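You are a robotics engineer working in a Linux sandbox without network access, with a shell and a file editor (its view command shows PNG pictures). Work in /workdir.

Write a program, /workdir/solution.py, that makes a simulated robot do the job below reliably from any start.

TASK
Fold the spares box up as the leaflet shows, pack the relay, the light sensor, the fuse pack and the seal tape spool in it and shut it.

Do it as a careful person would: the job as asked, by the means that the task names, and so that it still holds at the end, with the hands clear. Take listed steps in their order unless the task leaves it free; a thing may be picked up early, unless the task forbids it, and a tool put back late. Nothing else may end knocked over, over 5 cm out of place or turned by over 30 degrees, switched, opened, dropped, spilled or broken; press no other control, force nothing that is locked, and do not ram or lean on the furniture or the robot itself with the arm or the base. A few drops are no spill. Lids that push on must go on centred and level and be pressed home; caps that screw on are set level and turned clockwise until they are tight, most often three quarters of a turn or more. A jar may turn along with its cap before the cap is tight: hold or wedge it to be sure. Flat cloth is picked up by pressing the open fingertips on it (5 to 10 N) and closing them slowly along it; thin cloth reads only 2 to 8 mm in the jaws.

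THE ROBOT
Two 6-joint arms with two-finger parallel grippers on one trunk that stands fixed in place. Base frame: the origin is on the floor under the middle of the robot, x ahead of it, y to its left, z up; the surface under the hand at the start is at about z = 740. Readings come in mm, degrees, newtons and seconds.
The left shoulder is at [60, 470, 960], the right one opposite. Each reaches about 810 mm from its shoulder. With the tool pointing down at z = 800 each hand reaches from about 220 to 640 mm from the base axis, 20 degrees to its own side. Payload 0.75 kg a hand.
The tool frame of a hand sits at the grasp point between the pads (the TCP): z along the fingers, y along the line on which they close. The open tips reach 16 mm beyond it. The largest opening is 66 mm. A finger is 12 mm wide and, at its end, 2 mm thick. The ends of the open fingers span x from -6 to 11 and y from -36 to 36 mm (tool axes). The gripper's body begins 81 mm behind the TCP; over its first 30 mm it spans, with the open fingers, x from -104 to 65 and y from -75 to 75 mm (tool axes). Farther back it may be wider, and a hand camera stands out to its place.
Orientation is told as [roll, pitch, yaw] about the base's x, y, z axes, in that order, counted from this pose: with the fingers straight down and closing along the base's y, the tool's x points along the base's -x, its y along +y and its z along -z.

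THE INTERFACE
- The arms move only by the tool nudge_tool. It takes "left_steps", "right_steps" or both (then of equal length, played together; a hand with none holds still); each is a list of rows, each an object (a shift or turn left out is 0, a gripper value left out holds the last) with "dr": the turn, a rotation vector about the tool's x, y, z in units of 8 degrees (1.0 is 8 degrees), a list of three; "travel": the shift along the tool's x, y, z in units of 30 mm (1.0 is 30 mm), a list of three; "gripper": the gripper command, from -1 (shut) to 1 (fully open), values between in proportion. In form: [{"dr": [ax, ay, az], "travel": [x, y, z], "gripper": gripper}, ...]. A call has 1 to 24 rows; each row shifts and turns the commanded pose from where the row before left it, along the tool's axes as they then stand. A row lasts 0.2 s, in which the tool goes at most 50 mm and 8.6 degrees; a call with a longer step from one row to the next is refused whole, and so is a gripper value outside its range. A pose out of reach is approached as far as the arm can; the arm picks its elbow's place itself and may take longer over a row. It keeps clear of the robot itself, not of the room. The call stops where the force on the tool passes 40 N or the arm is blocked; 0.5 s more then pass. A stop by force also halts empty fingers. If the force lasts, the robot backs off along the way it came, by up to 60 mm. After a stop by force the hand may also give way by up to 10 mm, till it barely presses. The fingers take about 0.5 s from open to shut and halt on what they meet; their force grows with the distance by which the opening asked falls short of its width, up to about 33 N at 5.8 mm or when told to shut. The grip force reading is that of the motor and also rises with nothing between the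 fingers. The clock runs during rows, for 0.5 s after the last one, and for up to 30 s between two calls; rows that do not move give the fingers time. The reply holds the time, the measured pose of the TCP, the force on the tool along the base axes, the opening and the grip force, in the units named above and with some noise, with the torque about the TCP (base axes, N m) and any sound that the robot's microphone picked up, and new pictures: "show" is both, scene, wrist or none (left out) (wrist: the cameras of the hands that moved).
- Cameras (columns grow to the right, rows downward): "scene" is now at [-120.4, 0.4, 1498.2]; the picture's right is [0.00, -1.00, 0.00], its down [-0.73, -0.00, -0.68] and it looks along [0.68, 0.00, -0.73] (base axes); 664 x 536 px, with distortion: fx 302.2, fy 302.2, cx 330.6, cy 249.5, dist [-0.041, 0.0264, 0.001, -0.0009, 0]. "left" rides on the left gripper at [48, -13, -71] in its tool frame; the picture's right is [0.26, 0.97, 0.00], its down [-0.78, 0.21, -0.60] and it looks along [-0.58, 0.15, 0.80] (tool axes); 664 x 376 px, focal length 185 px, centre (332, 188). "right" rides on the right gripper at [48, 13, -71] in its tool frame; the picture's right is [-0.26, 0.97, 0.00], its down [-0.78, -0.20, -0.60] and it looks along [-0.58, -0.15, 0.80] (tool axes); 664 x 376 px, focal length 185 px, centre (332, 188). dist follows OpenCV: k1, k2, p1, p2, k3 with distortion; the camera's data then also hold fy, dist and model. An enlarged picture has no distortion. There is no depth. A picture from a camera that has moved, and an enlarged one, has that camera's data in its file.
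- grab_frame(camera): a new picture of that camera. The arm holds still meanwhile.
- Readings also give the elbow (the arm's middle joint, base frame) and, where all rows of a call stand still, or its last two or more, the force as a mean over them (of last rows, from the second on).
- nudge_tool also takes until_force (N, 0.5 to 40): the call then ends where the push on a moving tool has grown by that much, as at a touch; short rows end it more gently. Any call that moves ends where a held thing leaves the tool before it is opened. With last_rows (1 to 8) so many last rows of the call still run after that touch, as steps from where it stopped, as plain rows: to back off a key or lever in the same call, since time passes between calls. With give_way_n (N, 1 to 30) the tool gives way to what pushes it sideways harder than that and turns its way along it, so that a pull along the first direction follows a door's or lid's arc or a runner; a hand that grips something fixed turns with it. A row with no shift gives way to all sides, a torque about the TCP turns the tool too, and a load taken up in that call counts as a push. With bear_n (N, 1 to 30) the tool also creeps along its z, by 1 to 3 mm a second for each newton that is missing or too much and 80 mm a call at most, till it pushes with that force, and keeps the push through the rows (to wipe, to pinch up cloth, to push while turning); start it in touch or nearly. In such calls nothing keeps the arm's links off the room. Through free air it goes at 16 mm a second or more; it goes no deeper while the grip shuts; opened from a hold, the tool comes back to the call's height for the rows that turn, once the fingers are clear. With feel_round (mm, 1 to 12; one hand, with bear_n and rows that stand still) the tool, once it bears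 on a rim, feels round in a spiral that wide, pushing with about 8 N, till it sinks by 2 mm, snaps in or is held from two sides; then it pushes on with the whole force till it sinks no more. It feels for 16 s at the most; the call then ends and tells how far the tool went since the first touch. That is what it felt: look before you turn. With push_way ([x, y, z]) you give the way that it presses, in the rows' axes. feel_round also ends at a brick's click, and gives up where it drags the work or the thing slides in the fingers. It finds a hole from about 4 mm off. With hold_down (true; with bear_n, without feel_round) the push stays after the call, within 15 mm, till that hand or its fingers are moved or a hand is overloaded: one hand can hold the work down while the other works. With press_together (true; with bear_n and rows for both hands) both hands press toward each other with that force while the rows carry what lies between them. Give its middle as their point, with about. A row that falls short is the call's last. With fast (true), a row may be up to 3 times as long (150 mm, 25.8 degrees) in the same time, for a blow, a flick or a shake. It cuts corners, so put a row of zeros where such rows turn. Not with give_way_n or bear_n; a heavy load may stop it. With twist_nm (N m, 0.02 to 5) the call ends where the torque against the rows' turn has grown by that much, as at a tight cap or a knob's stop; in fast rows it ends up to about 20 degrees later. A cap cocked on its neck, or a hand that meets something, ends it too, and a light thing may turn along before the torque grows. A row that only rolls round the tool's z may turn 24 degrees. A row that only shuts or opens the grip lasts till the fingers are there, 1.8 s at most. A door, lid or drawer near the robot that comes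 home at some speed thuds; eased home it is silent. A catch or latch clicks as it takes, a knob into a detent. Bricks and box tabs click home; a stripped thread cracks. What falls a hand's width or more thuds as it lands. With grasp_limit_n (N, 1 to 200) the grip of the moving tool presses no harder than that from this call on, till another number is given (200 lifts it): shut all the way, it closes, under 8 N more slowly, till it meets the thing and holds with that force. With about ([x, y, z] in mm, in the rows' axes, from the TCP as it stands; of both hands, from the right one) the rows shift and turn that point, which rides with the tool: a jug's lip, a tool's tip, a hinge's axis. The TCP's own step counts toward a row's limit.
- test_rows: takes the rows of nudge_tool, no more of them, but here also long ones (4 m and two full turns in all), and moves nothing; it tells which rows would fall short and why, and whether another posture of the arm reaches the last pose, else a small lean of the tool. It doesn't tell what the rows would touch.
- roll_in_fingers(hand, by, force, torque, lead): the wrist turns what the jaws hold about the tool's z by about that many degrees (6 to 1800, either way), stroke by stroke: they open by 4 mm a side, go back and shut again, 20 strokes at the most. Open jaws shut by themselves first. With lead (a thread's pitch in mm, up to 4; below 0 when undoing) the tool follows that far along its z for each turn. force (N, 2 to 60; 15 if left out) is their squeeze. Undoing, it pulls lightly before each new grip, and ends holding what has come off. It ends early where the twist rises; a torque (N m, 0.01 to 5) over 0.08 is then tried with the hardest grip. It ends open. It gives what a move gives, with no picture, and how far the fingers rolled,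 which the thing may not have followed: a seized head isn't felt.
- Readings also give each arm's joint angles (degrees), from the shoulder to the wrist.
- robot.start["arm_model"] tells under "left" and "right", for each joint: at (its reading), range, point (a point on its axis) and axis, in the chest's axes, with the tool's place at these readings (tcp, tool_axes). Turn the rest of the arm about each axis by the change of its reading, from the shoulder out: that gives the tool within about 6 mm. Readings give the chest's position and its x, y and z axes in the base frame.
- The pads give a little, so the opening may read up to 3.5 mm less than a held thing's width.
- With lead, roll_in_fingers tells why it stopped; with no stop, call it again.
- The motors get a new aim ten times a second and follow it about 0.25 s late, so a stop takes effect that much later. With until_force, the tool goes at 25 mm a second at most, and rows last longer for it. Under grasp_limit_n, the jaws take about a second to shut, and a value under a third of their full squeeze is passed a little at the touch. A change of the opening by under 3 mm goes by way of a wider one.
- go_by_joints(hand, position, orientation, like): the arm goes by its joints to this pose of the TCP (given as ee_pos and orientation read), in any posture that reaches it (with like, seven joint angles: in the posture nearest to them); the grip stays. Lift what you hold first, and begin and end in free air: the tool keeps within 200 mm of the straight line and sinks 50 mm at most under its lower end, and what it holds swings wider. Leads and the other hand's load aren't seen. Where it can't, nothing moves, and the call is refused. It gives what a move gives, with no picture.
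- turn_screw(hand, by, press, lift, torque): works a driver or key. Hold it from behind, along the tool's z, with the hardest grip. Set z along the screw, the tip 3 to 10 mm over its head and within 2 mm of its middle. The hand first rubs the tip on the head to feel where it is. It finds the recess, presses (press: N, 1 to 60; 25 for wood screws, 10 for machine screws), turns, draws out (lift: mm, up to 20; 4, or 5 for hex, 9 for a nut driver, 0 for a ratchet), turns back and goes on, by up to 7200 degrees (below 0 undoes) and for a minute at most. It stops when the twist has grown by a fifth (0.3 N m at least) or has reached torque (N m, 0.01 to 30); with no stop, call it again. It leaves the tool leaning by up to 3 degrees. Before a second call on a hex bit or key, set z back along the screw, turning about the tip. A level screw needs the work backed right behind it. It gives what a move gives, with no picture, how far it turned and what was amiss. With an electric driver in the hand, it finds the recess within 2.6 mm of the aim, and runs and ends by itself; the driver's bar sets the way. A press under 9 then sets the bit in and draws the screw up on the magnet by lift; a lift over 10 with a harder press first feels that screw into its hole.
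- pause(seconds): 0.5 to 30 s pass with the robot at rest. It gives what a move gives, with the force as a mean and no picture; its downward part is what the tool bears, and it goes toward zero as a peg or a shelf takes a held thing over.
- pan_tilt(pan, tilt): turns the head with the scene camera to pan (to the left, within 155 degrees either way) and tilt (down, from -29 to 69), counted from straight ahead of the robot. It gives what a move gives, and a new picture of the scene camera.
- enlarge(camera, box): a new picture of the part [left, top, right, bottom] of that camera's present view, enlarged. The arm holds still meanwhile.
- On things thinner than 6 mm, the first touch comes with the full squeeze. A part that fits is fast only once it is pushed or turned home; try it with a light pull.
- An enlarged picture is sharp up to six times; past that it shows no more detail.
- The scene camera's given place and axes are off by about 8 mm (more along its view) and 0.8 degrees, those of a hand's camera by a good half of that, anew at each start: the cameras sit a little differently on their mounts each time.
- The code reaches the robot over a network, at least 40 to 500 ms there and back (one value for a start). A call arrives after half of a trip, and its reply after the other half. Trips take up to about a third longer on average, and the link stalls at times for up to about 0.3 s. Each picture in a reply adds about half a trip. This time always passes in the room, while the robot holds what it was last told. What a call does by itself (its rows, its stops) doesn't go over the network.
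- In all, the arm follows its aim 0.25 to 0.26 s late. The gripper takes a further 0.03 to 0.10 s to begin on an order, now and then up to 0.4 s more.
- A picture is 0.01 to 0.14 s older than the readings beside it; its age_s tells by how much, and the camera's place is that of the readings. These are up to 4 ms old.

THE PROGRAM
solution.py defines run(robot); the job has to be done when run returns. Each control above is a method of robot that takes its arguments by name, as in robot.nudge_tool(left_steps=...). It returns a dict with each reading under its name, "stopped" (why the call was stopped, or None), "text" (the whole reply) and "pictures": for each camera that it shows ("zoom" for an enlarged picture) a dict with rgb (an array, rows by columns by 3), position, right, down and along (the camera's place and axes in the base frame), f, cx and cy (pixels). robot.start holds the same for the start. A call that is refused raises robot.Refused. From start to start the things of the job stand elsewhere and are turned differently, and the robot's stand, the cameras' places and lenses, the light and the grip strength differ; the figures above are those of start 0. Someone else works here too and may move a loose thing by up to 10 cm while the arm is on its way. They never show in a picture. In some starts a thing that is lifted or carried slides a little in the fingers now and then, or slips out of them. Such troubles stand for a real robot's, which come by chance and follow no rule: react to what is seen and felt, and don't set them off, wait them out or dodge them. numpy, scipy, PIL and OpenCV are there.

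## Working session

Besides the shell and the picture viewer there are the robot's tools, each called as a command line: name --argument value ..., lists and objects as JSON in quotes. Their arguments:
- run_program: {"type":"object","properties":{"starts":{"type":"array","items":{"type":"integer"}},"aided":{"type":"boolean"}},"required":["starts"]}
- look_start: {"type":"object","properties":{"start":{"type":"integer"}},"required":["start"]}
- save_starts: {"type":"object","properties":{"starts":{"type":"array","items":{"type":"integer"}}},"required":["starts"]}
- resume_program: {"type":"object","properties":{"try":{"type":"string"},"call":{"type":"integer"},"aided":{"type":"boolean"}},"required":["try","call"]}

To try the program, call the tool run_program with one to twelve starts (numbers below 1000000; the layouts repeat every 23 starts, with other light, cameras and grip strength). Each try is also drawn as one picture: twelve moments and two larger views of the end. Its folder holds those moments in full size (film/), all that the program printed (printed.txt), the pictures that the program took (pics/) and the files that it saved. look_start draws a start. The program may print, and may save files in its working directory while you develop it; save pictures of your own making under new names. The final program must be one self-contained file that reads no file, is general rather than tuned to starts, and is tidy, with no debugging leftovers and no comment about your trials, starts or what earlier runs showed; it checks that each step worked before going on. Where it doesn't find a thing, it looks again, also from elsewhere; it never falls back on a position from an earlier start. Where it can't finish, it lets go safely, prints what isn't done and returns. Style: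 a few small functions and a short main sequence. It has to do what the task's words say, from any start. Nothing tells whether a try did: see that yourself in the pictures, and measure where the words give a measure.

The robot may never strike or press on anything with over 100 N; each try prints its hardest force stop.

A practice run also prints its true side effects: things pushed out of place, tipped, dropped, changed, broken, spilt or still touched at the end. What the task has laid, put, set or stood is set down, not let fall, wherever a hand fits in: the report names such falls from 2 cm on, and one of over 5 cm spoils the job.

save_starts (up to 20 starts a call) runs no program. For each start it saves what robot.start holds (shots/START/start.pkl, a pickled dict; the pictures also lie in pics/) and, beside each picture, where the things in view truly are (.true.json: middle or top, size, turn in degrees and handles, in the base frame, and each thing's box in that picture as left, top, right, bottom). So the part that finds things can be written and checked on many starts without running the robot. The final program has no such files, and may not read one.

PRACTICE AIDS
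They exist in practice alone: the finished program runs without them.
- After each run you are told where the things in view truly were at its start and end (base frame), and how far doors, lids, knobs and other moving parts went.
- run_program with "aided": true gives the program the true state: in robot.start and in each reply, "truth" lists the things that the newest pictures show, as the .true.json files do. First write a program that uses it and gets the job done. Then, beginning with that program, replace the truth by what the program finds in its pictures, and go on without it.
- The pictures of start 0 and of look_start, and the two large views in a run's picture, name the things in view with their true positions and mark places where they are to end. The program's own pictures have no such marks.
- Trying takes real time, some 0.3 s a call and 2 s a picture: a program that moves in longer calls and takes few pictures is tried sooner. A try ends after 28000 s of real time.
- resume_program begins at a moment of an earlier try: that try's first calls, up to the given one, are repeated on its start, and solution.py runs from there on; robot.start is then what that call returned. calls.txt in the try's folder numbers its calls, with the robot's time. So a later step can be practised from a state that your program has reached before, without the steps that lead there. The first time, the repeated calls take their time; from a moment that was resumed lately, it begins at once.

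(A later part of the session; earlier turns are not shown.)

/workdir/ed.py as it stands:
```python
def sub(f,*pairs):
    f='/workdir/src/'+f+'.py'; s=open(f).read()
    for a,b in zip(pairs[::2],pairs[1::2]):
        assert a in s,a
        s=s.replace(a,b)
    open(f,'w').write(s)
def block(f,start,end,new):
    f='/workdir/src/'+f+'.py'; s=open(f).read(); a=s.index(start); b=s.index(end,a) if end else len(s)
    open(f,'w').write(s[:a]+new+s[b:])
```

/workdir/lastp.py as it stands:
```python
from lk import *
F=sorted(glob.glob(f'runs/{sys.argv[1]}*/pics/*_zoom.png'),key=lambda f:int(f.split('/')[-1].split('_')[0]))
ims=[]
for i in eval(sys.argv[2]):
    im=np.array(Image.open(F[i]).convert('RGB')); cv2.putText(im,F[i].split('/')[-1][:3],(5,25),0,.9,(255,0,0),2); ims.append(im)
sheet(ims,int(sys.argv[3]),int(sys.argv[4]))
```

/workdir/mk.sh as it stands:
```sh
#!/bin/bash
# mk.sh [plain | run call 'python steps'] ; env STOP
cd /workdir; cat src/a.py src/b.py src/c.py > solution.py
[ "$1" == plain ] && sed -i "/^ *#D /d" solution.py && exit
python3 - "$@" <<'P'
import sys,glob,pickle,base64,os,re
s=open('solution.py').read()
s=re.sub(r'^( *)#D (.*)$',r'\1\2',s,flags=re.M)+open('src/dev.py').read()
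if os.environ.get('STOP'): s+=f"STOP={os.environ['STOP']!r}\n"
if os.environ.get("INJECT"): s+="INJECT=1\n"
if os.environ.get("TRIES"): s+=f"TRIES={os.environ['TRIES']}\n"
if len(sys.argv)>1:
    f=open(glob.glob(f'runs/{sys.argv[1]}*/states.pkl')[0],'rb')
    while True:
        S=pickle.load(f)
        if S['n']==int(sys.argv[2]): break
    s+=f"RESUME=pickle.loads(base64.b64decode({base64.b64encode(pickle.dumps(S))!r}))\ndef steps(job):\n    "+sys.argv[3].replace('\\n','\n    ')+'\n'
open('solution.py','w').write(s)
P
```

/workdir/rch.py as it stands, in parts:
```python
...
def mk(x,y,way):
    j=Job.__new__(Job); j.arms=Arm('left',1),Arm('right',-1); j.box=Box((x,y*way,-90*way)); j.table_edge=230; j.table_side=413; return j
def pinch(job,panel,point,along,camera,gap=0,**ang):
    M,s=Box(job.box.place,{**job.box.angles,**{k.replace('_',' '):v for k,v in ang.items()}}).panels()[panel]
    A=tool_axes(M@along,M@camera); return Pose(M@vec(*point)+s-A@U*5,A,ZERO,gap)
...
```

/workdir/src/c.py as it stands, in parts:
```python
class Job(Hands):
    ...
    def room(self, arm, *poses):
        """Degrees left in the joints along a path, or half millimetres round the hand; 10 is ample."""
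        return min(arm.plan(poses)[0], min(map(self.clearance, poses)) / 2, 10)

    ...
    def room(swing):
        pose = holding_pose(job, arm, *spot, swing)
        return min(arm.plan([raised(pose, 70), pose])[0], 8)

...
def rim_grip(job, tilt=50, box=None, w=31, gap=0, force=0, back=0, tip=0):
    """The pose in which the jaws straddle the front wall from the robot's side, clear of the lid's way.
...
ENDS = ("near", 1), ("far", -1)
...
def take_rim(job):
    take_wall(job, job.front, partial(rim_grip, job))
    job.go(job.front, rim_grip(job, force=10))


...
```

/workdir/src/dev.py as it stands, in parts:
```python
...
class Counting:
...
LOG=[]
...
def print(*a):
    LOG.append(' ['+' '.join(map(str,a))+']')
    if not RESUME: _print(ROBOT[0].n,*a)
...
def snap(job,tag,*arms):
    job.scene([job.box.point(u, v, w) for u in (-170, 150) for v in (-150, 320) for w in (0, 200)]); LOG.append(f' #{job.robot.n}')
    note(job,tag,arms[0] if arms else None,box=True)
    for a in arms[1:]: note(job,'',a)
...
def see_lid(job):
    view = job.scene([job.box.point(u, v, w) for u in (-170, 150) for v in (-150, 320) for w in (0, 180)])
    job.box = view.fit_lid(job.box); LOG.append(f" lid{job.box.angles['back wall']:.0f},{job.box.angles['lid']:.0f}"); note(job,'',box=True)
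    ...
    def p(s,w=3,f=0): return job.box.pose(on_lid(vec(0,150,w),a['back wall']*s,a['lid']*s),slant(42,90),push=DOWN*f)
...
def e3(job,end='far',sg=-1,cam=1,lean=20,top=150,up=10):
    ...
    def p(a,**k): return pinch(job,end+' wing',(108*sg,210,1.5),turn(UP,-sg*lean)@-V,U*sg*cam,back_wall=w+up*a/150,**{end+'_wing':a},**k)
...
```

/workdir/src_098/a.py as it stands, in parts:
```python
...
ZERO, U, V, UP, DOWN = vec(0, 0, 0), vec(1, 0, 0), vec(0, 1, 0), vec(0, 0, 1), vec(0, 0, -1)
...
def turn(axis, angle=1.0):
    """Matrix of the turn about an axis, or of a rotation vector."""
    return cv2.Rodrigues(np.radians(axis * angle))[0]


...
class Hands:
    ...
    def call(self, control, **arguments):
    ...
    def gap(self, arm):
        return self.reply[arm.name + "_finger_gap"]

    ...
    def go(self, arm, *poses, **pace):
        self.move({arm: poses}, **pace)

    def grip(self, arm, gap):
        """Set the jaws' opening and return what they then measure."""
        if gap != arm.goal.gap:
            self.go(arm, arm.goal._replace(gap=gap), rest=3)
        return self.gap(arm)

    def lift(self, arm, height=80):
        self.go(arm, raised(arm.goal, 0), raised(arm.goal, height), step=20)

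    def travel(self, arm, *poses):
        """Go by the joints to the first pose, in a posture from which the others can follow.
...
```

resume_program --try "100_start20" --call 383 --aided true

```text
start 20: the program ran to its end; ended at 665 s after 22 calls; force stops 0; side effects: none; picture: runs/101_start20/film.png
truly, at the start (base frame, mm): spares box middle [363.0, -19.0, 741.0], turned -146.0 degrees; relay middle [586.0, 224.0, 750.0], turned -136.0 degrees; spares box inside top [364.0, -20.0, 743.0], turned -146.0 degrees; light sensor middle [315.0, 260.0, 749.0], turned -32.0 degrees; fuse pack middle [319.0, -283.0, 749.0], turned -98.0 degrees; seal tape spool middle [363.0, -432.0, 748.0], turned -159.0 degrees; spares box right lid wing middle [385.0, -232.0, 741.0], turned to 0.0 degrees (shut 90.0, open 0.0); spares box right back ear middle [324.0, -159.0, 741.0], turned to 0.0 degrees (shut 90.0, open 0.0); spares box lid middle [466.0, -174.0, 741.0], turned to -0.0 degrees (shut 90.0, open 0.0); spares box back wall middle [416.0, -98.0, 741.0], turned to -0.0 degrees (shut 90.0, open 0.0); spares box right side middle [271.0, -80.0, 741.0], turned to 0.0 degrees (shut 90.0, open 0.0); spares box lid flap middle [514.0, -245.0, 741.0], turned to 0.0 degrees (shut 90.0, open 0.0); spares box wall top middle [295.0, 84.0, 741.0], turned to -0.0 degrees (shut 90.0, open 0.0); spares box front wall middle [310.0, 61.0, 741.0], turned to -0.0 degrees (shut 90.0, open 0.0); spares box inner wall middle [280.0, 107.0, 741.0], turned to 0.0 degrees (shut 90.0, open 0.0); spares box left front ear middle [401.0, 124.0, 741.0], turned to -0.0 degrees (shut 90.0, open 0.0)
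truly, at the end (base frame, mm): spares box middle [417.0, 147.0, 741.0], turned 180.0 degrees; relay middle [420.0, 186.0, 753.0], turned 99.0 degrees; spares box inside top [417.0, 146.0, 743.0], turned 180.0 degrees; light sensor middle [460.0, 159.0, 752.0], turned -91.0 degrees; fuse pack middle [375.0, 157.0, 752.0], turned -91.0 degrees; seal tape spool middle [419.0, 117.0, 751.0], turned -128.0 degrees; spares box wall top middle [417.0, 216.0, 790.0], turned to 89.0 degrees (shut 90.0, open 0.0); spares box front wall middle [417.0, 219.0, 766.0], turned to 89.4 degrees (shut 90.0, open 0.0); spares box inner wall middle [417.0, 212.0, 766.0], turned to 90.2 degrees (shut 90.0, open 0.0); spares box right side middle [330.0, 148.0, 766.0], turned to 89.3 degrees (shut 90.0, open 0.0); spares box lid flap middle [416.0, -123.0, 767.0], turned to 1.2 degrees (shut 90.0, open 0.0); spares box right back ear middle [357.0, 79.0, 766.0], turned to 89.0 degrees (shut 90.0, open 0.0); spares box left side middle [504.0, 147.0, 766.0], turned to 90.0 degrees (shut 90.0, open 0.0); spares box left back ear middle [476.0, 79.0, 765.0], turned to 89.1 degrees (shut 90.0, open 0.0); spares box right lid wing middle [316.0, -40.0, 755.0], turned to 0.3 degrees (shut 90.0, open 0.0); spares box lid middle [416.0, -38.0, 754.0], turned to 4.2 degrees (shut 90.0, open 0.0)
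truly, parts that move: spares box right lid wing turns from 90 (shut) to 0 (open) degrees: 0 at the start, 0 to 0.3 on the way, 0.3 at the end; spares box right back ear turns from 90 (shut) to 0 (open) degrees: 0 at the start, 0 to 94.8 on the way, 89 at the end; spares box lid turns from 90 (shut) to 0 (open) degrees: -0 at the start, -0.1 to 31.8 on the way, 4.2 at the end; spares box back wall turns from 90 (shut) to 0 (open) degrees: -0 at the start, -0.1 to 81.7 on the way, 4 at the end; spares box right side turns from 90 (shut) to 0 (open) degrees: 0 at the start, 0 to 89.6 on the way, 89.3 at the end; spares box lid flap turns from 90 (shut) to 0 (open) degrees: 0 at the start, 0 to 3 on the way, 1.2 at the end; spares box wall top turns from 90 (shut) to 0 (open) degrees: -0 at the start, -0 to 93.8 on the way, 89 at the end; spares box front wall turns from 90 (shut) to 0 (open) degrees: -0 at the start, -0 to 90.1 on the way, 89.4 at the end
383 x: lid33,12 | B-1,-1,0 bw:32 fbe:89 wt:92
384 x:
384 sliding box: ERR[-2.9 -0.9 0.5] |held B-3,0,-1 e0,-1,-1 F0,-1,2 iw:89 |there B-3,2,-1 e1,1,1 F2,0,8 |open B-3,2,-1 e1,1,-2 F2,1,0 wt:89 |up B-3,2,-1 e1,1,0 F0,0,-1 ERR[-3.8 -1.9 0.8] moved4 lid32,13 | B-2,-1,-1 #398 |half B-2,0,-1 e-1,-3,-2 F2,-2,2 bw:14 li:10 #400 |flat B-2,1,0 e-2,-2,-1 F2,-3,23 bw:-0 li:0 #402 |flat B-2,1,0 e-2,-2,-1 F1,-5,23 #404 |up B-3,2,0 bw:4 li:4
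405 calls 665 s
```

```bash
cd /workdir && python3 lastp.py 101 "[-4,-3,-1]" 3 400; cp pics/m.png pics/a.png; ./mk.sh 100_start20 383 'job.station=400,-60,10\nonce(job,lambda j:see_lid(j),placed=False)\nonce(job,e3)'
```

```text
(no output)
```

resume_program --try "100_start20" --call 383 --aided true

```text
start 20: the program ran to its end; ended at 675 s after 36 calls; force stops 0; side effects: none; picture: runs/102_start20/film.png
truly, at the start (base frame, mm): spares box middle [363.0, -19.0, 741.0], turned -146.0 degrees; relay middle [586.0, 224.0, 750.0], turned -136.0 degrees; spares box inside top [364.0, -20.0, 743.0], turned -146.0 degrees; light sensor middle [315.0, 260.0, 749.0], turned -32.0 degrees; fuse pack middle [319.0, -283.0, 749.0], turned -98.0 degrees; seal tape spool middle [363.0, -432.0, 748.0], turned -159.0 degrees; spares box right lid wing middle [385.0, -232.0, 741.0], turned to 0.0 degrees (shut 90.0, open 0.0); spares box right back ear middle [324.0, -159.0, 741.0], turned to 0.0 degrees (shut 90.0, open 0.0); spares box lid middle [466.0, -174.0, 741.0], turned to -0.0 degrees (shut 90.0, open 0.0); spares box back wall middle [416.0, -98.0, 741.0], turned to -0.0 degrees (shut 90.0, open 0.0); spares box right side middle [271.0, -80.0, 741.0], turned to 0.0 degrees (shut 90.0, open 0.0); spares box lid flap middle [514.0, -245.0, 741.0], turned to 0.0 degrees (shut 90.0, open 0.0); spares box wall top middle [295.0, 84.0, 741.0], turned to -0.0 degrees (shut 90.0, open 0.0); spares box front wall middle [310.0, 61.0, 741.0], turned to -0.0 degrees (shut 90.0, open 0.0); spares box inner wall middle [280.0, 107.0, 741.0], turned to 0.0 degrees (shut 90.0, open 0.0); spares box left front ear middle [401.0, 124.0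, 741.0], turned to -0.0 degrees (shut 90.0, open 0.0)
truly, at the end (base frame, mm): spares box middle [401.0, -71.0, 741.0], turned -179.0 degrees; relay middle [402.0, -32.0, 753.0], turned 99.0 degrees; spares box inside top [401.0, -72.0, 743.0], turned -179.0 degrees; light sensor middle [443.0, -55.0, 752.0], turned -90.0 degrees; fuse pack middle [359.0, -60.0, 752.0], turned -90.0 degrees; seal tape spool middle [403.0, -98.0, 751.0], turned -127.0 degrees; spares box lid flap middle [406.0, -300.0, 864.0], turned to -11.5 degrees (shut 90.0, open 0.0); spares box right lid wing middle [305.0, -238.0, 813.0], turned to 0.3 degrees (shut 90.0, open 0.0); spares box lid middle [405.0, -233.0, 811.0], turned to 10.0 degrees (shut 90.0, open 0.0); spares box left lid wing middle [488.0, -221.0, 826.0], turned to 83.6 degrees (shut 90.0, open 0.0); spares box right back ear middle [343.0, -141.0, 766.0], turned to 89.0 degrees (shut 90.0, open 0.0); spares box back wall middle [403.0, -163.0, 754.0], turned to 31.4 degrees (shut 90.0, open 0.0); spares box left back ear middle [462.0, -138.0, 765.0], turned to 89.1 degrees (shut 90.0, open 0.0); spares box right side middle [314.0, -73.0, 766.0], turned to 89.1 degrees (shut 90.0, open 0.0); spares box wall top middle [399.0, -2.0, 790.0], turned to 88.9 degrees (shut 90.0, open 0.0); spares box left side middle [487.0, -68.0, 766.0], turned to 90.0 degrees (shut 90.0, open 0.0)
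truly, parts that move: spares box right lid wing turns from 90 (shut) to 0 (open) degrees: 0 at the start, 0 to 0.3 on the way, 0.3 at the end; spares box right back ear turns from 90 (shut) to 0 (open) degrees: 0 at the start, 0 to 89 on the way, 89 at the end; spares box lid turns from 90 (shut) to 0 (open) degrees: -0 at the start, -0 to 13.1 on the way, 10 at the end; spares box back wall turns from 90 (shut) to 0 (open) degrees: -0 at the start, -0 to 40.7 on the way, 31.4 at the end; spares box right side turns from 90 (shut) to 0 (open) degrees: 0 at the start, 0 to 89.3 on the way, 89.1 at the end; spares box lid flap turns from 90 (shut) to 0 (open) degrees: 0 at the start, -25.1 to 1.2 on the way, -11.5 at the end; spares box wall top turns from 90 (shut) to 0 (open) degrees: -0 at the start, -0 to 91.5 on the way, 88.9 at the end; spares box front wall turns from 90 (shut) to 0 (open) degrees: -0 at the start, -0 to 90.3 on the way, 89.4 at the end
383 x: lid32,13 | B-2,-1,0 bw:32 fbe:89 wt:92
384 x:
384 sliding box: ERR[-3.1 -0.9 0.6] |held B-3,1,-1 e0,0,-1 F0,0,4 iw:89 |there B-4,1,-1 e-1,0,0 F1,-4,2 |open B-4,1,-1 e-1,2,-1 F1,-2,0 wt:90 |up B-4,1,-1 e0,0,-1 F1,0,-2 ERR[-3.2 -2.4 0.5] lid34,9 | B-3,-1,-1 ERR[-3. -1.2 0.7] #403 |at B-1,5,-2 e1,0,-1 F-1,0,2 g1.9 #406 |a60 g1.9 B-1,4,-1 e0,1,-2 F-4,-1,0 bw:36 fw:59 li:11 #408 |a120 g1.9 B-2,4,-1 e1,0,-2 F-3,-2,-2 bw:39 fw:118 tilt1 #410 |a150 g3.4 B-3,3,0 e-2,4,-3 F-3,-2,-3 bw:41 fw:141 fl:-25 li:6 tilt1 #415 |off B-1,4,-1 bw:32 fw:84 fl:-12 li:10
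419 calls 674 s
```

```bash
cd /workdir && python3 lastp.py 102 "[-6,-5,-4,-3,-2,-1]" 3 400; python3 -c "
import cv2,numpy as np
cv2.imwrite('pics/m.png',np.vstack([cv2.imread('pics/a.png'),cv2.imread('pics/m.png')]))"
```

```text
(no output)
```

View /workdir/pics/m.png

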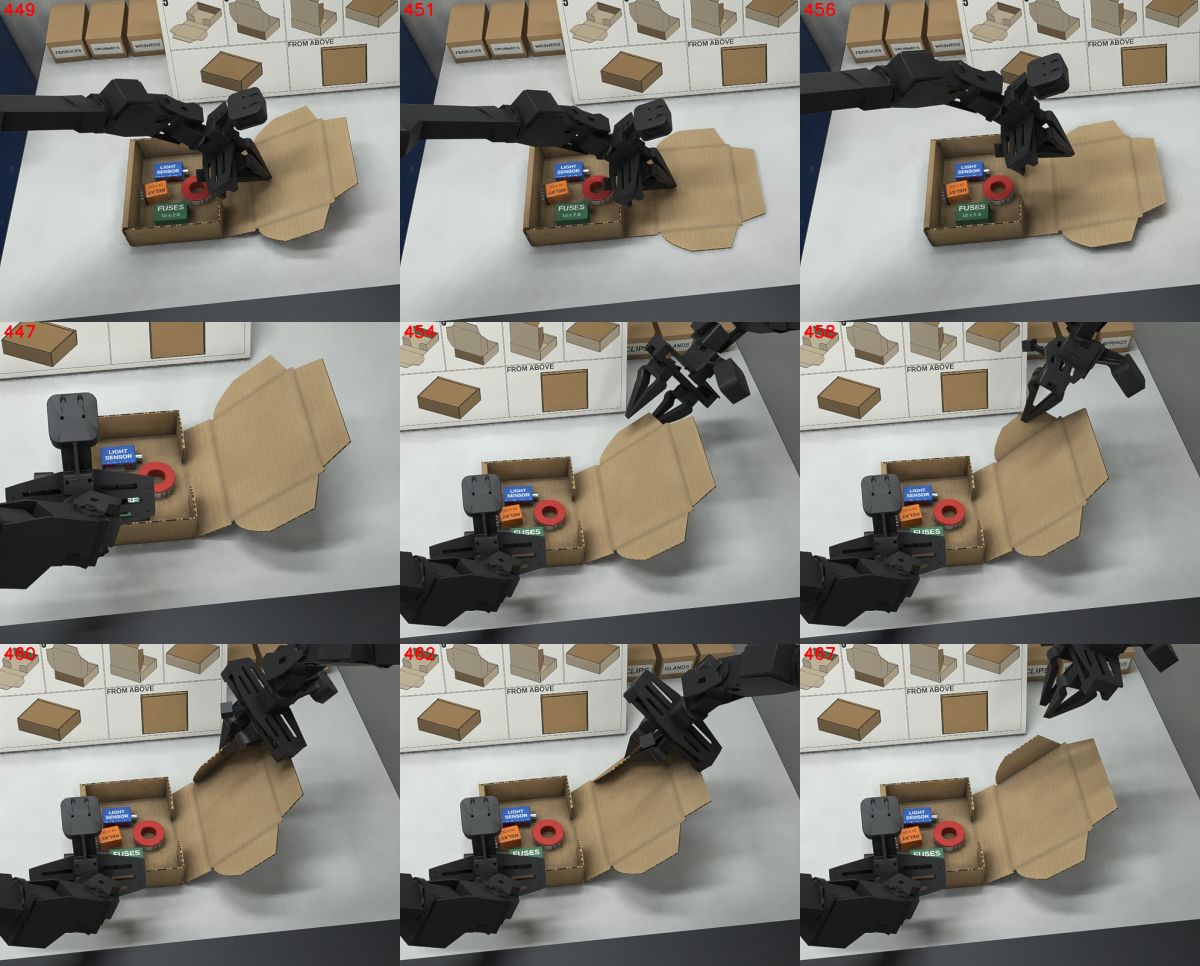

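```bash
cd /workdir && nproc && cat > r2.py <<'P'
from rch import *
from multiprocessing import Pool
def bk(p,d): return p._replace(tip=p.tip-p.axes[:,2]*d)
def one(a):
    x,y=a; j=mk(x,y,1); o=f'{x},{y} rim{j.room(j.front,rim_grip(j)):.0f}'
    for end,sg in ENDS:
        R=[]
        for cam,up in product((1,-1),(-15,0,15,30)):
          r=[]
          for s0 in 33,45:
            P=[pinch(j,end+' wing',(110*sg,212,1.5),turn(UP,-sg*28)@-V,U*sg*cam,back_wall=s0+up*a/150,**{end+'_wing':a}) for a in range(0,161,20)]
            r+=[j.room(j.back,bk(P[0],45),*P)]
          R+=[(round(min(r)),cam,up)]
        o+=f' |{end[0]} {sorted(R)[::-1][:2]}'
    R=[]
    for cam,lean,sl in product((1,-1),(0,20),(20,30)):
          P=[pinch(j,'flap',(-10,268,1.5),turn(UP,-lean)@-V,U*cam,back_wall=40+(sl-40)*a/135,flap=a) for a in range(0,136,15)]
          R+=[(round(j.room(j.back,bk(P[0],45),*P)),sl,cam,lean)]
    return o+f' |F {sorted(R)[::-1][:3]}'
for o in Pool(4).map(one,list(product((395,415,435),(-120,-80,-40,0,40,80,120,160)))): print(o.replace(', ',','))
P
python3 r2.py
```

```text
2
395,-120 rim10 |n [(4,1,0),(4,1,-15)] |f [(6,1,30),(6,1,15)] |F [(10,30,1,20),(10,30,1,0),(10,20,1,20)]
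395,-80 rim10 |n [(4,1,-15),(-2,-1,-15)] |f [(3,1,30),(3,1,15)] |F [(10,30,1,20),(10,30,1,0),(10,20,1,20)]
395,-40 rim10 |n [(-7,1,0),(-17,1,-15)] |f [(-1,1,30),(-1,1,15)] |F [(10,30,1,20),(10,20,1,20),(10,20,1,0)]
395,0 rim10 |n [(-6,1,-15),(-6,-1,30)] |f [(-13,-1,30),(-13,-1,15)] |F [(10,30,1,20),(10,20,1,20),(7,20,1,0)]
395,40 rim10 |n [(-4,-1,-15),(-6,-1,15)] |f [(-1,1,0),(-18,-1,15)] |F [(10,20,1,20),(4,30,1,20),(-4,20,1,0)]
395,80 rim10 |n [(-1,-1,-15),(-13,-1,30)] |f [(-3,1,0),(-90,1,30)] |F [(1,20,1,20),(-13,30,1,20),(-90,30,1,0)]
395,120 rim10 |n [(-1,-1,-15),(-14,-1,15)] |f [(-90,1,30),(-90,1,15)] |F [(-90,30,1,20),(-90,30,1,0),(-90,30,-1,20)]
395,160 rim10 |n [(-1,-1,15),(-18,-1,0)] |f [(-90,1,30),(-90,1,15)] |F [(-90,30,1,20),(-90,30,1,0),(-90,30,-1,20)]
415,-120 rim10 |n [(10,1,-15),(7,1,0)] |f [(2,1,30),(2,1,15)] |F [(10,30,1,20),(10,30,1,0),(10,20,1,20)]
415,-80 rim10 |n [(6,1,-15),(1,-1,-15)] |f [(-2,1,30),(-2,1,15)] |F [(10,30,1,20),(10,30,1,0),(10,20,1,20)]
415,-40 rim10 |n [(-3,1,-15),(-7,-1,0)] |f [(-8,-1,30),(-9,-1,15)] |F [(10,30,1,20),(10,20,1,20),(10,20,1,0)]
415,0 rim10 |n [(-12,-1,-15),(-45,1,-15)] |f [(-90,1,30),(-90,1,15)] |F [(10,20,1,20),(9,30,1,20),(3,20,1,0)]
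415,40 rim10 |n [(-6,-1,0),(-24,-1,-15)] |f [(-90,1,30),(-90,1,15)] |F [(8,20,1,20),(1,30,1,20),(-90,30,1,0)]
415,80 rim10 |n [(1,-1,-15),(-34,-1,0)] |f [(-90,1,30),(-90,1,15)] |F [(-2,20,1,20),(-90,30,1,20),(-90,30,1,0)]
415,120 rim10 |n [(0,-1,-15),(-33,-1,15)] |f [(-90,1,30),(-90,1,15)] |F [(-90,30,1,20),(-90,30,1,0),(-90,30,-1,20)]
415,160 rim10 |n [(-9,-1,15),(-17,-1,-15)] |f [(-90,1,30),(-90,1,15)] |F [(-90,30,1,20),(-90,30,1,0),(-90,30,-1,20)]
435,-120 rim10 |n [(10,1,-15),(9,1,0)] |f [(-16,1,15),(-90,1,30)] |F [(10,30,1,20),(10,30,1,0),(10,20,1,20)]
435,-80 rim10 |n [(7,1,-15),(3,-1,-15)] |f [(-90,1,30),(-90,1,15)] |F [(10,30,1,20),(10,20,1,20),(10,20,1,0)]
435,-40 rim10 |n [(3,1,-15),(-4,-1,-15)] |f [(-90,1,30),(-90,1,15)] |F [(10,30,1,20),(10,20,1,20),(7,20,1,0)]
435,0 rim10 |n [(-6,1,0),(-18,1,-15)] |f [(-90,1,30),(-90,1,15)] |F [(10,20,1,20),(7,30,1,20),(-1,20,1,0)]
435,40 rim10 |n [(-7,1,-15),(-40,-1,-15)] |f [(-90,1,30),(-90,1,15)] |F [(5,20,1,20),(-3,30,1,20),(-90,30,1,0)]
435,80 rim10 |n [(-7,-1,15),(-9,-1,-15)] |f [(-90,1,30),(-90,1,15)] |F [(-8,20,1,20),(-90,30,1,20),(-90,30,1,0)]
435,120 rim10 |n [(0,-1,-15),(-46,-1,0)] |f [(-90,1,30),(-90,1,15)] |F [(-90,30,1,20),(-90,30,1,0),(-90,30,-1,20)]
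435,160 rim10 |n [(-17,-1,-15),(-45,-1,0)] |f [(-90,1,30),(-90,1,15)] |F [(-90,30,1,20),(-90,30,1,0),(-90,30,-1,20)]
```

```bash
cd /workdir && sed -i 's/-sg\*28/-sg*15/; s/(110\*sg,212/(112*sg,216/; s/(-120,-80,-40,0,40,80,120,160)/(-120,-80,-40,0,40)/' r2.py && python3 r2.py; python3 - <<'P'
from ed import *
block('dev','def e3(',None,'''def e3(job,end='far',sg=-1,cam=1,lean=15,top=165,up=0,pt=(112,217),wait=10):
    see_lid(job); take_rim(job); see_lid(job); arm=job.back; w=job.box.angles['back wall']
    def p(a,**k): return pinch(job,end+' wing',(pt[0]*sg,pt[1],1.5),turn(UP,-sg*lean)@-V,U*sg*cam,back_wall=w+up*a/150,**{end+'_wing':a},**k)
    job.travel(arm,p(0,back=50,gap=40),*map(p,range(0,top+1,15))); job.go(arm,p(0,gap=40))
    LOG.append(f' g{job.grip(arm,0)}')
    for A in range(15,136,15),(150,),(top,): job.go(arm,*map(p,A),rest=2); snap(job,f'a{A[-1]} g{job.gap(arm)}',arm)
    job.call('pause',seconds=wait); job.go(arm,p(150),p(135),p(120),p(105),p(95)); job.grip(arm,24); job.go(arm,p(95,gap=24,back=60)); snap(job,'off')
    job.grip(job.front,44); job.lift(job.front); job.box.angles[end+' wing']=90
''')
P
./mk.sh 100_start20 383 'job.station=410,-80,15\nsee_lid(job)\nonce(job,e3)\nonce(job,lambda j:e3(j,"near",1,lean=22,wait=25))\nonce(job,see_lid,placed=False)'
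```

```text
395,-120 rim10 |n [(10,1,15),(10,1,0)] |f [(10,1,30),(10,1,15)] |F [(10,30,1,20),(10,30,1,0),(10,20,1,20)]
395,-80 rim10 |n [(10,1,0),(10,1,-15)] |f [(10,1,30),(10,1,15)] |F [(10,30,1,20),(10,30,1,0),(10,20,1,20)]
395,-40 rim10 |n [(10,1,0),(10,1,-15)] |f [(9,1,15),(6,1,30)] |F [(10,30,1,20),(10,20,1,20),(10,20,1,0)]
395,0 rim10 |n [(10,1,0),(10,1,-15)] |f [(7,1,15),(3,1,30)] |F [(10,30,1,20),(10,20,1,20),(7,20,1,0)]
395,40 rim10 |n [(10,1,-15),(7,1,0)] |f [(4,1,15),(-1,1,30)] |F [(10,20,1,20),(4,30,1,20),(-4,20,1,0)]
415,-120 rim10 |n [(10,1,15),(10,1,0)] |f [(10,1,30),(10,1,15)] |F [(10,30,1,20),(10,30,1,0),(10,20,1,20)]
415,-80 rim10 |n [(10,1,0),(10,1,-15)] |f [(10,1,15),(7,1,30)] |F [(10,30,1,20),(10,30,1,0),(10,20,1,20)]
415,-40 rim10 |n [(10,1,0),(10,1,-15)] |f [(9,1,15),(4,1,30)] |F [(10,30,1,20),(10,20,1,20),(10,20,1,0)]
415,0 rim10 |n [(10,1,0),(10,1,-15)] |f [(7,1,15),(0,1,30)] |F [(10,20,1,20),(9,30,1,20),(3,20,1,0)]
415,40 rim10 |n [(10,1,-15),(9,1,0)] |f [(4,1,15),(-1,1,0)] |F [(8,20,1,20),(1,30,1,20),(-90,30,1,0)]
435,-120 rim10 |n [(10,1,15),(10,1,0)] |f [(10,1,15),(10,-1,30)] |F [(10,30,1,20),(10,30,1,0),(10,20,1,20)]
435,-80 rim10 |n [(10,1,0),(10,1,-15)] |f [(10,1,15),(5,1,30)] |F [(10,30,1,20),(10,20,1,20),(10,20,1,0)]
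435,-40 rim10 |n [(10,1,0),(10,1,-15)] |f [(8,1,15),(1,1,30)] |F [(10,30,1,20),(10,20,1,20),(7,20,1,0)]
435,0 rim10 |n [(10,1,0),(10,1,-15)] |f [(5,1,15),(-3,1,30)] |F [(10,20,1,20),(7,30,1,20),(-1,20,1,0)]
435,40 rim10 |n [(10,1,0),(10,1,-15)] |f [(1,1,15),(1,1,0)] |F [(5,20,1,20),(-3,30,1,20),(-90,30,1,0)]
```

resume_program --try "100_start20" --call 383 --aided true

```text
start 20: the program ran to its end; ended at 745 s after 65 calls; force stops 0; side effects: none; picture: runs/103_start20/film.png
truly, at the start (base frame, mm): spares box middle [363.0, -19.0, 741.0], turned -146.0 degrees; relay middle [586.0, 224.0, 750.0], turned -136.0 degrees; spares box inside top [364.0, -20.0, 743.0], turned -146.0 degrees; light sensor middle [315.0, 260.0, 749.0], turned -32.0 degrees; fuse pack middle [319.0, -283.0, 749.0], turned -98.0 degrees; seal tape spool middle [363.0, -432.0, 748.0], turned -159.0 degrees; spares box right lid wing middle [385.0, -232.0, 741.0], turned to 0.0 degrees (shut 90.0, open 0.0); spares box right back ear middle [324.0, -159.0, 741.0], turned to 0.0 degrees (shut 90.0, open 0.0); spares box lid middle [466.0, -174.0, 741.0], turned to -0.0 degrees (shut 90.0, open 0.0); spares box back wall middle [416.0, -98.0, 741.0], turned to -0.0 degrees (shut 90.0, open 0.0); spares box right side middle [271.0, -80.0, 741.0], turned to 0.0 degrees (shut 90.0, open 0.0); spares box lid flap middle [514.0, -245.0, 741.0], turned to 0.0 degrees (shut 90.0, open 0.0); spares box wall top middle [295.0, 84.0, 741.0], turned to -0.0 degrees (shut 90.0, open 0.0); spares box front wall middle [310.0, 61.0, 741.0], turned to -0.0 degrees (shut 90.0, open 0.0); spares box inner wall middle [280.0, 107.0, 741.0], turned to 0.0 degrees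 (shut 90.0, open 0.0); spares box left front ear middle [401.0, 124.0, 741.0], turned to -0.0 degrees (shut 90.0, open 0.0)
truly, at the end (base frame, mm): spares box middle [410.0, -101.0, 741.0], turned -178.0 degrees; relay middle [410.0, -67.0, 753.0], turned 100.0 degrees; spares box inside top [410.0, -103.0, 743.0], turned -178.0 degrees; light sensor middle [453.0, -84.0, 752.0], turned -87.0 degrees; fuse pack middle [368.0, -89.0, 752.0], turned -90.0 degrees; seal tape spool middle [413.0, -126.0, 751.0], turned -125.0 degrees; spares box right lid wing middle [334.0, -271.0, 814.0], turned to 89.7 degrees (shut 90.0, open 0.0); spares box lid flap middle [419.0, -351.0, 834.0], turned to -6.4 degrees (shut 90.0, open 0.0); spares box lid middle [416.0, -273.0, 796.0], turned to -3.3 degrees (shut 90.0, open 0.0); spares box left lid wing middle [499.0, -265.0, 814.0], turned to 86.1 degrees (shut 90.0, open 0.0); spares box right back ear middle [353.0, -172.0, 766.0], turned to 88.9 degrees (shut 90.0, open 0.0); spares box back wall middle [413.0, -194.0, 754.0], turned to 30.5 degrees (shut 90.0, open 0.0); spares box right side middle [323.0, -104.0, 766.0], turned to 89.0 degrees (shut 90.0, open 0.0); spares box left back ear middle [472.0, -168.0, 765.0], turned to 89.1 degrees (shut 90.0, open 0.0); spares box wall top middle [408.0, -33.0, 790.0], turned to 87.3 degrees (shut 90.0, open 0.0); spares box right front ear middle [350.0, -35.0, 766.0], turned to 89.7 degrees (shut 90.0, open 0.0)
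truly, parts that move: spares box right lid wing turns from 90 (shut) to 0 (open) degrees: 0 at the start, 0 to 149.9 on the way, 89.7 at the end; spares box right back ear turns from 90 (shut) to 0 (open) degrees: 0 at the start, 0 to 89 on the way, 88.9 at the end; spares box lid turns from 90 (shut) to 0 (open) degrees: -0 at the start, -10.6 to 13.1 on the way, -3.3 at the end; spares box back wall turns from 90 (shut) to 0 (open) degrees: -0 at the start, -0 to 36.9 on the way, 30.5 at the end; spares box right side turns from 90 (shut) to 0 (open) degrees: 0 at the start, 0 to 89.3 on the way, 89 at the end; spares box lid flap turns from 90 (shut) to 0 (open) degrees: 0 at the start, -18.4 to 1.2 on the way, -6.4 at the end; spares box wall top turns from 90 (shut) to 0 (open) degrees: -0 at the start, -0 to 91.5 on the way, 87.3 at the end; spares box front wall turns from 90 (shut) to 0 (open) degrees: -0 at the start, -0 to 90.5 on the way, 89.4 at the end
lid32,13 | B-2,-1,0 bw:32 fbe:89 wt:92
384 x:
384 sliding box: ERR[-2.9 -1. 0.5] |held B-3,1,-1 e0,0,-1 F0,0,3 iw:89 |there B-4,0,-1 e-1,0,0 F1,-4,2 |open B-4,0,-1 e-1,1,0 F1,-2,0 wt:89 |up B-4,0,-1 e1,1,-1 F1,-1,-2 ERR[-2.3 -1.8 1.2] lid36,8 | B-3,-1,-1 ERR[-2.4 -1.5 0.8] lid36,8 | B-4,-2,0 g1.7 #407 |a135 g2.0 B-3,-1,-1 e-2,3,0 F-4,-1,-2 bw:34 fw:133 fl:-16 li:8 #409 |a150 g3.6 B-3,-1,-1 e-5,6,-1 F-4,0,-3 fw:140 li:3 tilt1 #411 |a165 g6.6 B-3,-1,-1 e-6,7,-1 F-4,-1,-1 fw:145 fl:-14 li:-2 tilt1 #416 |off B-3,-1,0 bw:32 fw:86 fl:-6 li:3
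420 x: lid37,-4 | B-3,-1,-1 ERR[-3.6 -1.2 1.1] lid38,-6 | B-4,-1,0 bw:30 iw:92 g1.9 #434 |a135 g1.9 B-3,0,0 e0,0,-1 F2,1,0 nw:133 #436 |a150 g2.3 B-3,0,0 e0,1,-2 F3,3,0 bw:33 fl:-18 li:-1 nw:146 #438 |a165 g4.8 B-3,0,-1 e2,2,-2 F4,3,0 bw:36 fl:-16 li:-9 nw:150 #443 |off B-4,0,-1 bw:32 fl:-6 li:-4 nw:90
447 x: lid38,-11 | B-3,-1,-1 wt:87
448 calls 745 s
```

```bash
cd /workdir && cat >> src/dev.py <<'P'
def e4(job,lean=15,top=135,sl=22):
    see_lid(job); take_rim(job); see_lid(job); arm=job.back; w=job.box.angles['back wall']; up=sl-w-job.box.angles['lid']
    def p(a,**k): return pinch(job,'flap',(-10,270,1.5),turn(UP,-lean)@-V,U,back_wall=w+up*a/top,flap=a,**k)
    job.travel(arm,p(0,back=45,gap=44),*map(p,range(0,top+1,15))); job.go(arm,p(0,gap=44))
    LOG.append(f' g{job.grip(arm,0)}')
    for A in range(15,91,15),(105,120),(top,): job.go(arm,*map(p,A),rest=2); snap(job,f'a{A[-1]} g{job.gap(arm)}',arm)
    job.call('pause',seconds=2); job.go(arm,p(120),p(105),p(90),p(78)); job.grip(arm,30); job.go(arm,p(78,gap=30,back=60)); snap(job,'off')
    job.grip(job.front,44); job.lift(job.front); job.box.angles['flap']=78
P
TRIES=1 ./mk.sh 103_start20 447 'job.station=410,-80,30\nsee_lid(job)\nonce(job,e4)\nsee_lid(job)\njob.station=425,10,30\nshut(job)'
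```

```text
(no output)
```

resume_program --try "103_start20" --call 447 --aided true

```text
start 20: the program ran to its end; ended at 900 s after 75 calls; force stops 0; side effects: none; picture: runs/104_start20/film.png
truly, at the start (base frame, mm): spares box middle [363.0, -19.0, 741.0], turned -146.0 degrees; relay middle [586.0, 224.0, 750.0], turned -136.0 degrees; spares box inside top [364.0, -20.0, 743.0], turned -146.0 degrees; light sensor middle [315.0, 260.0, 749.0], turned -32.0 degrees; fuse pack middle [319.0, -283.0, 749.0], turned -98.0 degrees; seal tape spool middle [363.0, -432.0, 748.0], turned -159.0 degrees; spares box right lid wing middle [385.0, -232.0, 741.0], turned to 0.0 degrees (shut 90.0, open 0.0); spares box right back ear middle [324.0, -159.0, 741.0], turned to 0.0 degrees (shut 90.0, open 0.0); spares box lid middle [466.0, -174.0, 741.0], turned to -0.0 degrees (shut 90.0, open 0.0); spares box back wall middle [416.0, -98.0, 741.0], turned to -0.0 degrees (shut 90.0, open 0.0); spares box right side middle [271.0, -80.0, 741.0], turned to 0.0 degrees (shut 90.0, open 0.0); spares box lid flap middle [514.0, -245.0, 741.0], turned to 0.0 degrees (shut 90.0, open 0.0); spares box wall top middle [295.0, 84.0, 741.0], turned to -0.0 degrees (shut 90.0, open 0.0); spares box front wall middle [310.0, 61.0, 741.0], turned to -0.0 degrees (shut 90.0, open 0.0); spares box inner wall middle [280.0, 107.0, 741.0], turned to 0.0 degrees (shut 90.0, open 0.0); spares box left front ear middle [401.0, 124.0, 741.0], turned to -0.0 degrees (shut 90.0, open 0.0)
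truly, at the end (base frame, mm): spares box middle [422.0, 18.0, 741.0], turned -173.0 degrees; relay middle [419.0, 54.0, 753.0], turned 105.0 degrees; spares box inside top [423.0, 16.0, 743.0], turned -173.0 degrees; light sensor middle [463.0, 40.0, 752.0], turned -82.0 degrees; fuse pack middle [378.0, 31.0, 752.0], turned -86.0 degrees; seal tape spool middle [428.0, -4.0, 751.0], turned -120.0 degrees; spares box wall top middle [414.0, 86.0, 789.0], turned to 93.1 degrees (shut 90.0, open 0.0); spares box right front ear middle [357.0, 79.0, 766.0], turned to 89.6 degrees (shut 90.0, open 0.0); spares box front wall middle [414.0, 89.0, 766.0], turned to 89.4 degrees (shut 90.0, open 0.0); spares box inner wall middle [415.0, 82.0, 765.0], turned to 86.0 degrees (shut 90.0, open 0.0); spares box lid flap middle [415.0, 78.0, 767.0], turned to 86.0 degrees (shut 90.0, open 0.0); spares box back wall middle [431.0, -54.0, 766.0], turned to 87.4 degrees (shut 90.0, open 0.0); spares box lid middle [423.0, 11.0, 788.0], turned to 93.6 degrees (shut 90.0, open 0.0); spares box right lid wing middle [341.0, 3.0, 770.0], turned to 89.7 degrees (shut 90.0, open 0.0); spares box right side middle [336.0, 7.0, 766.0], turned to 89.7 degrees (shut 90.0, open 0.0); spares box left back ear middle [490.0, -43.0, 766.0], turned to 89.7 degrees (shut 90.0, open 0.0)
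truly, parts that move: spares box right lid wing turns from 90 (shut) to 0 (open) degrees: 0 at the start, 0 to 149.9 on the way, 89.7 at the end; spares box right back ear turns from 90 (shut) to 0 (open) degrees: 0 at the start, 0 to 92.5 on the way, 89.7 at the end; spares box lid turns from 90 (shut) to 0 (open) degrees: -0 at the start, -10.6 to 93.7 on the way, 93.6 at the end; spares box back wall turns from 90 (shut) to 0 (open) degrees: -0 at the start, -0 to 90.6 on the way, 87.4 at the end; spares box right side turns from 90 (shut) to 0 (open) degrees: 0 at the start, 0 to 89.7 on the way, 89.7 at the end; spares box lid flap turns from 90 (shut) to 0 (open) degrees: 0 at the start, -18.4 to 131.4 on the way, 86 at the end; spares box wall top turns from 90 (shut) to 0 (open) degrees: -0 at the start, -0 to 94.5 on the way, 93.1 at the end; spares box front wall turns from 90 (shut) to 0 (open) degrees: -0 at the start, -0 to 90.5 on the way, 89.4 at the end
lid39,-13 | B-2,-1,-1 wt:87
448 x: lid39,-12 | B-2,-2,0 ERR[-2.9 -1.7 0.5] lid40,-15 | B-3,-2,0 bw:30 g2.1 #461 |a90 g2.1 B-4,-2,0 e-1,0,1 F1,0,1 fl:85 li:2 #463 |a120 g2.1 B-4,-2,0 e0,0,0 F1,0,1 bw:24 fl:115 #465 |a135 g2.1 B-4,-2,0 e-1,0,-2 F1,2,2 fl:131 #470 |off B-4,-2,0 fl:74 li:0 lid34,-11 | B-3,-1,-1 bw:26
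475 shutting lid:
475 sliding box: ERR[-3.1 -1.5 0.7] |held B-3,-1,-1 e2,-2,-5 F0,-5,2 iw:94 |there B-3,1,-1 e1,1,-2 F0,1,0 |open B-3,1,-1 e1,-1,-3 F0,0,1 wt:85 |up B-3,1,-1 e1,-1,1 F0,-1,-2 ERR[-3.1 -1.6 0.3] ERR[-4.1 -2.4 0.7] |over B-5,2,0 e-4,4,-1 F3,6,4 bw:88 li:58 ns:89 ERR[ 3.3 -0.5 0.1] moved26 |ready B3,-1,0 e3,-1,-3 F4,3,2 bw:90 li:69 |in B0,0,-1 e-4,-7,-6 F2,-5,1 fl:108 |down B-1,2,0 e-1,0,-2 F2,3,4 bw:89 fl:110 li:80 |F e-5,-7,-6 F1,-4,0 |out B0,3,0 e0,2,-7 F1,1,2 bw:87 fl:89 li:90 |shut B-1,2,0 e0,2,-5 F4,4,11 bw:91 li:92 ERR[-3.6 -5. -0. ] fl?77/88 bw:88 fl:88 nbe:92
513 pressing lid home: ERR[-3.5 -5.2 -0.1] |home B-4,-5,0 e1,0,-3 F-1,-1,25 fl:85 iw:86 wt:94 ERR[-3.1 -6.5 -0.1] fl?76/86 nbe:90
522 calls 898 s
```

```bash
cd /workdir && python3 lastp.py 104 "[-16,-14,-13,-12,-7,-1]" 3 430; grep -n "" runs/104_start20/calls.txt | sed -n '486,512p' | cut -d: -f2 | tr '\n' ';'
```

```text
486 805.0 s enlarge;487 806.9 s nudge_tool;488 808.5 s nudge_tool;489 809.7 s nudge_tool;490 812.4 s go_by_joints;491 814.0 s nudge_tool;492 818.2 s nudge_tool;493 822.4 s nudge_tool;494 826.0 s nudge_tool;495 827.6 s nudge_tool;496 830.8 s nudge_tool;497 833.1 s go_by_joints;498 835.6 s go_by_joints;499 837.1 s nudge_tool;500 837.2 s enlarge;501 839.8 s nudge_tool;502 842.3 s nudge_tool;503 844.3 s nudge_tool;504 846.3 s nudge_tool;505 849.7 s nudge_tool;506 851.3 s nudge_tool;507 853.3 s nudge_tool;508 854.4 s nudge_tool;509 856.6 s go_by_joints;510 859.1 s go_by_joints;511 871.7 s pause;512 871.8 s enlarge;
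```

View /workdir/pics/m.png

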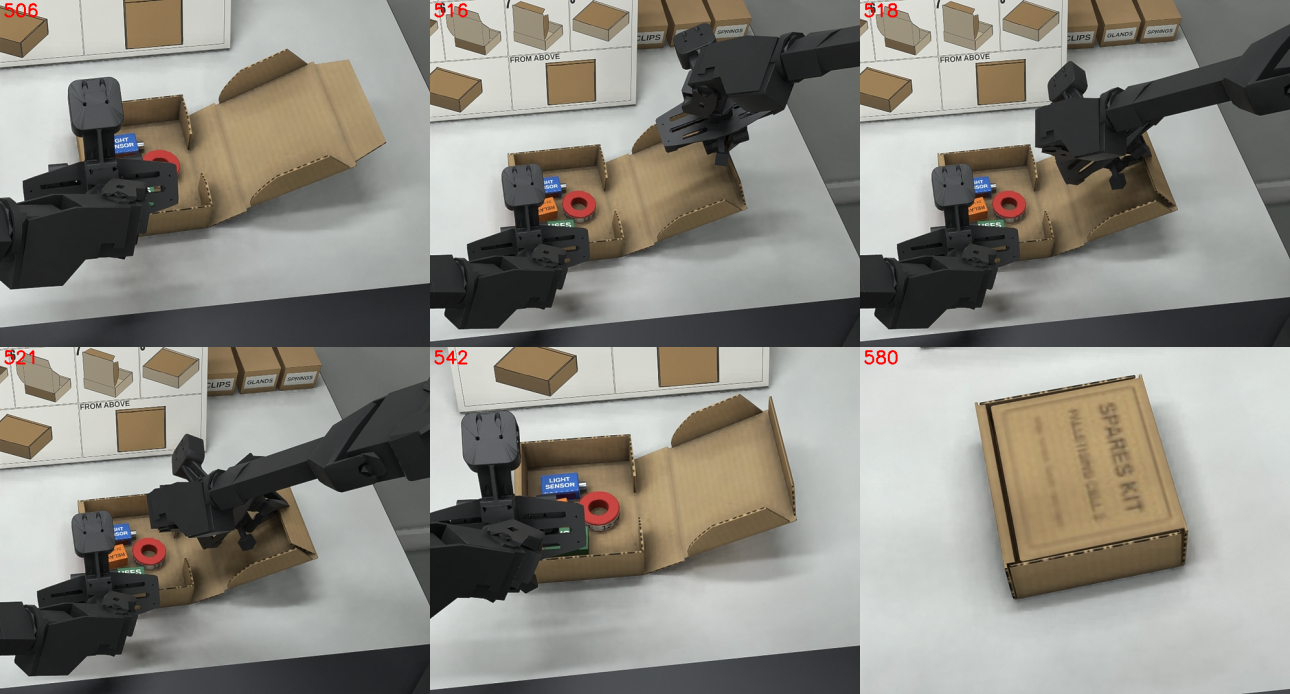

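```bash
cd /workdir && for f in runs/09[01]*/log.txt; do echo -n "${f:5:11} "; grep -o "|over B.*|ready B[-0-9,]*" $f | sed 's/ERR\[[^]]*\]//' | head -1 | cut -c1-130; echo -n "     "; grep -oE " (nw|fw|fl):[0-9]+" $f | tr -d '\n' | cut -c1-90; echo; done | grep -v '^$' | head -40
```

```text
090_start46       fw:91 fw:89
090_start47       fw:14 fw:88 fw:49 fw:66 fw:80 fw:76 fw:50 fw:86 fw:87 fw:90
090_start48       fw:15 fw:88 fw:90
090_start49       fw:17 fw:89 fw:50 fw:86 fw:88 fw:51 fw:86 fw:90
090_start50       fw:16 fw:87 fw:50 fw:71 fw:83 fw:81 fw:51 fw:86 fw:91
090_start51       fw:18 fw:88 fw:90
090_start52       fw:15 fw:88 fw:50 fw:67 fw:83 fw:78 fw:51 fw:86 fw:90
090_start53       fw:15 fw:88 fw:50 fw:72 fw:84 fw:88 fw:79 fw:51 fw:85 fw:87 fw:90
090_start56       fw:88 fw:72 fw:84 fw:89 fw:80 fw:51 fw:86 fw:90
090_start83       fw:16 fw:87 fw:50 fw:72 fw:84 fw:87 fw:77 fw:51 fw:86 fw:90
091_start49 |over B-7,-1,0 e-2,3,-1 F4,6,3 li:56 nw:100 moved27 bw:90 li:55 nw:97 |ready B1,1,1
      fw:17 fw:88 fw:85 fw:90 nw:22 nw:97 fw:23 fw:103 fl:18 fl:80 nw:100 nw:97 fl:108 fl:91 fl
091_start56 |over B-4,3,0 e-4,5,0 F4,6,4 li:57 ns:89 nw:102 moved17 bw:89 nw:98 |ready B2,0,0
      fw:88 fw:90 nw:22 nw:98 fw:18 fw:103 fl:18 fl:79 nw:102 nw:98 fl:110 fl:108 fl:90 fl:88 f
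091_start57 |over B-4,2,0 e-7,5,-1 F4,7,4 li:59 nw:105 moved21 bw:86 li:61 nw:97 |ready B1,0,0
      fw:18 fw:88 fw:90 nw:22 nw:97 fw:17 fw:103 fl:20 fl:80 nw:105 nw:97 fl:113 fl:90 fl:88 fl
091_start64 |over B-5,2,-1 e-4,5,-1 F6,10,5 li:57 ns:89 nw:100 moved23 bw:89 nw:98 |ready B0,0,0
      fw:16 fw:88 fw:90 nw:20 nw:98 fw:21 fw:103 fl:20 fl:76 nw:96 nw:100 nw:98 fl:110 fl:108 f
091_start65 |over B-5,3,0 e-3,4,-1 F3,6,3 li:57 nw:102 moved20 bw:88 nw:97 |ready B0,0,0
      fw:17 fw:87 fw:90 nw:20 nw:97 fw:20 fw:103 fl:20 fl:77 nw:102 nw:97 fl:114 fl:90 fl:88 fl
091_start78 |over B-3,3,-1 e-6,6,0 F3,6,4 iw:94 li:59 nw:105 moved22 bw:91 li:55 nw:98 wt:85 |ready B0,1,0
      fw:17 fw:87 fw:51 fw:86 fw:90 nw:20 nw:99 fw:21 fw:103 fl:20 fl:80 nw:96 nw:105 nw:98 fl:
091_start81 |over B-5,1,1 e-3,4,0 F4,6,4 li:56 nw:100 moved20 bw:90 nw:97 |ready B1,-1,0
      fw:17 fw:87 fw:90 nw:23 nw:97 fw:20 fw:103 fl:21 fl:78 nw:100 nw:97 fl:107 fl:103 fl:91 f
091_start83 |over B-2,3,-2 e-5,7,0 F2,6,4 iw:92 li:57 nw:103 moved19 bw:91 li:54 nw:97 wt:88 |ready B1,1,1
      fw:15 fw:88 fw:90 nw:21 nw:97 fw:21 fw:103 fl:21 fl:76 nw:103 nw:97 fl:110 fl:104 fl:90 f
091_start87 |over B-3,1,1 e-3,5,-1 F4,7,4 li:57 nw:103 moved19 bw:89 nw:98 |ready B2,0,0
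      fw:15 fw:88 fw:90 nw:21 nw:98 fw:22 fw:103 fl:22 fl:79 nw:103 nw:98 fl:112 fl:92 fl:87
091_start88 |over B-5,4,0 e-2,4,0 F5,6,4 iw:91 li:56 nw:102 moved21 bw:90 nw:98 |ready B0,1,1
      fw:14 fw:88 fw:90 nw:21 nw:98 fw:21 fw:103 fl:19 fl:78 nw:102 nw:98 fl:109 fl:103 fl:90 f
```

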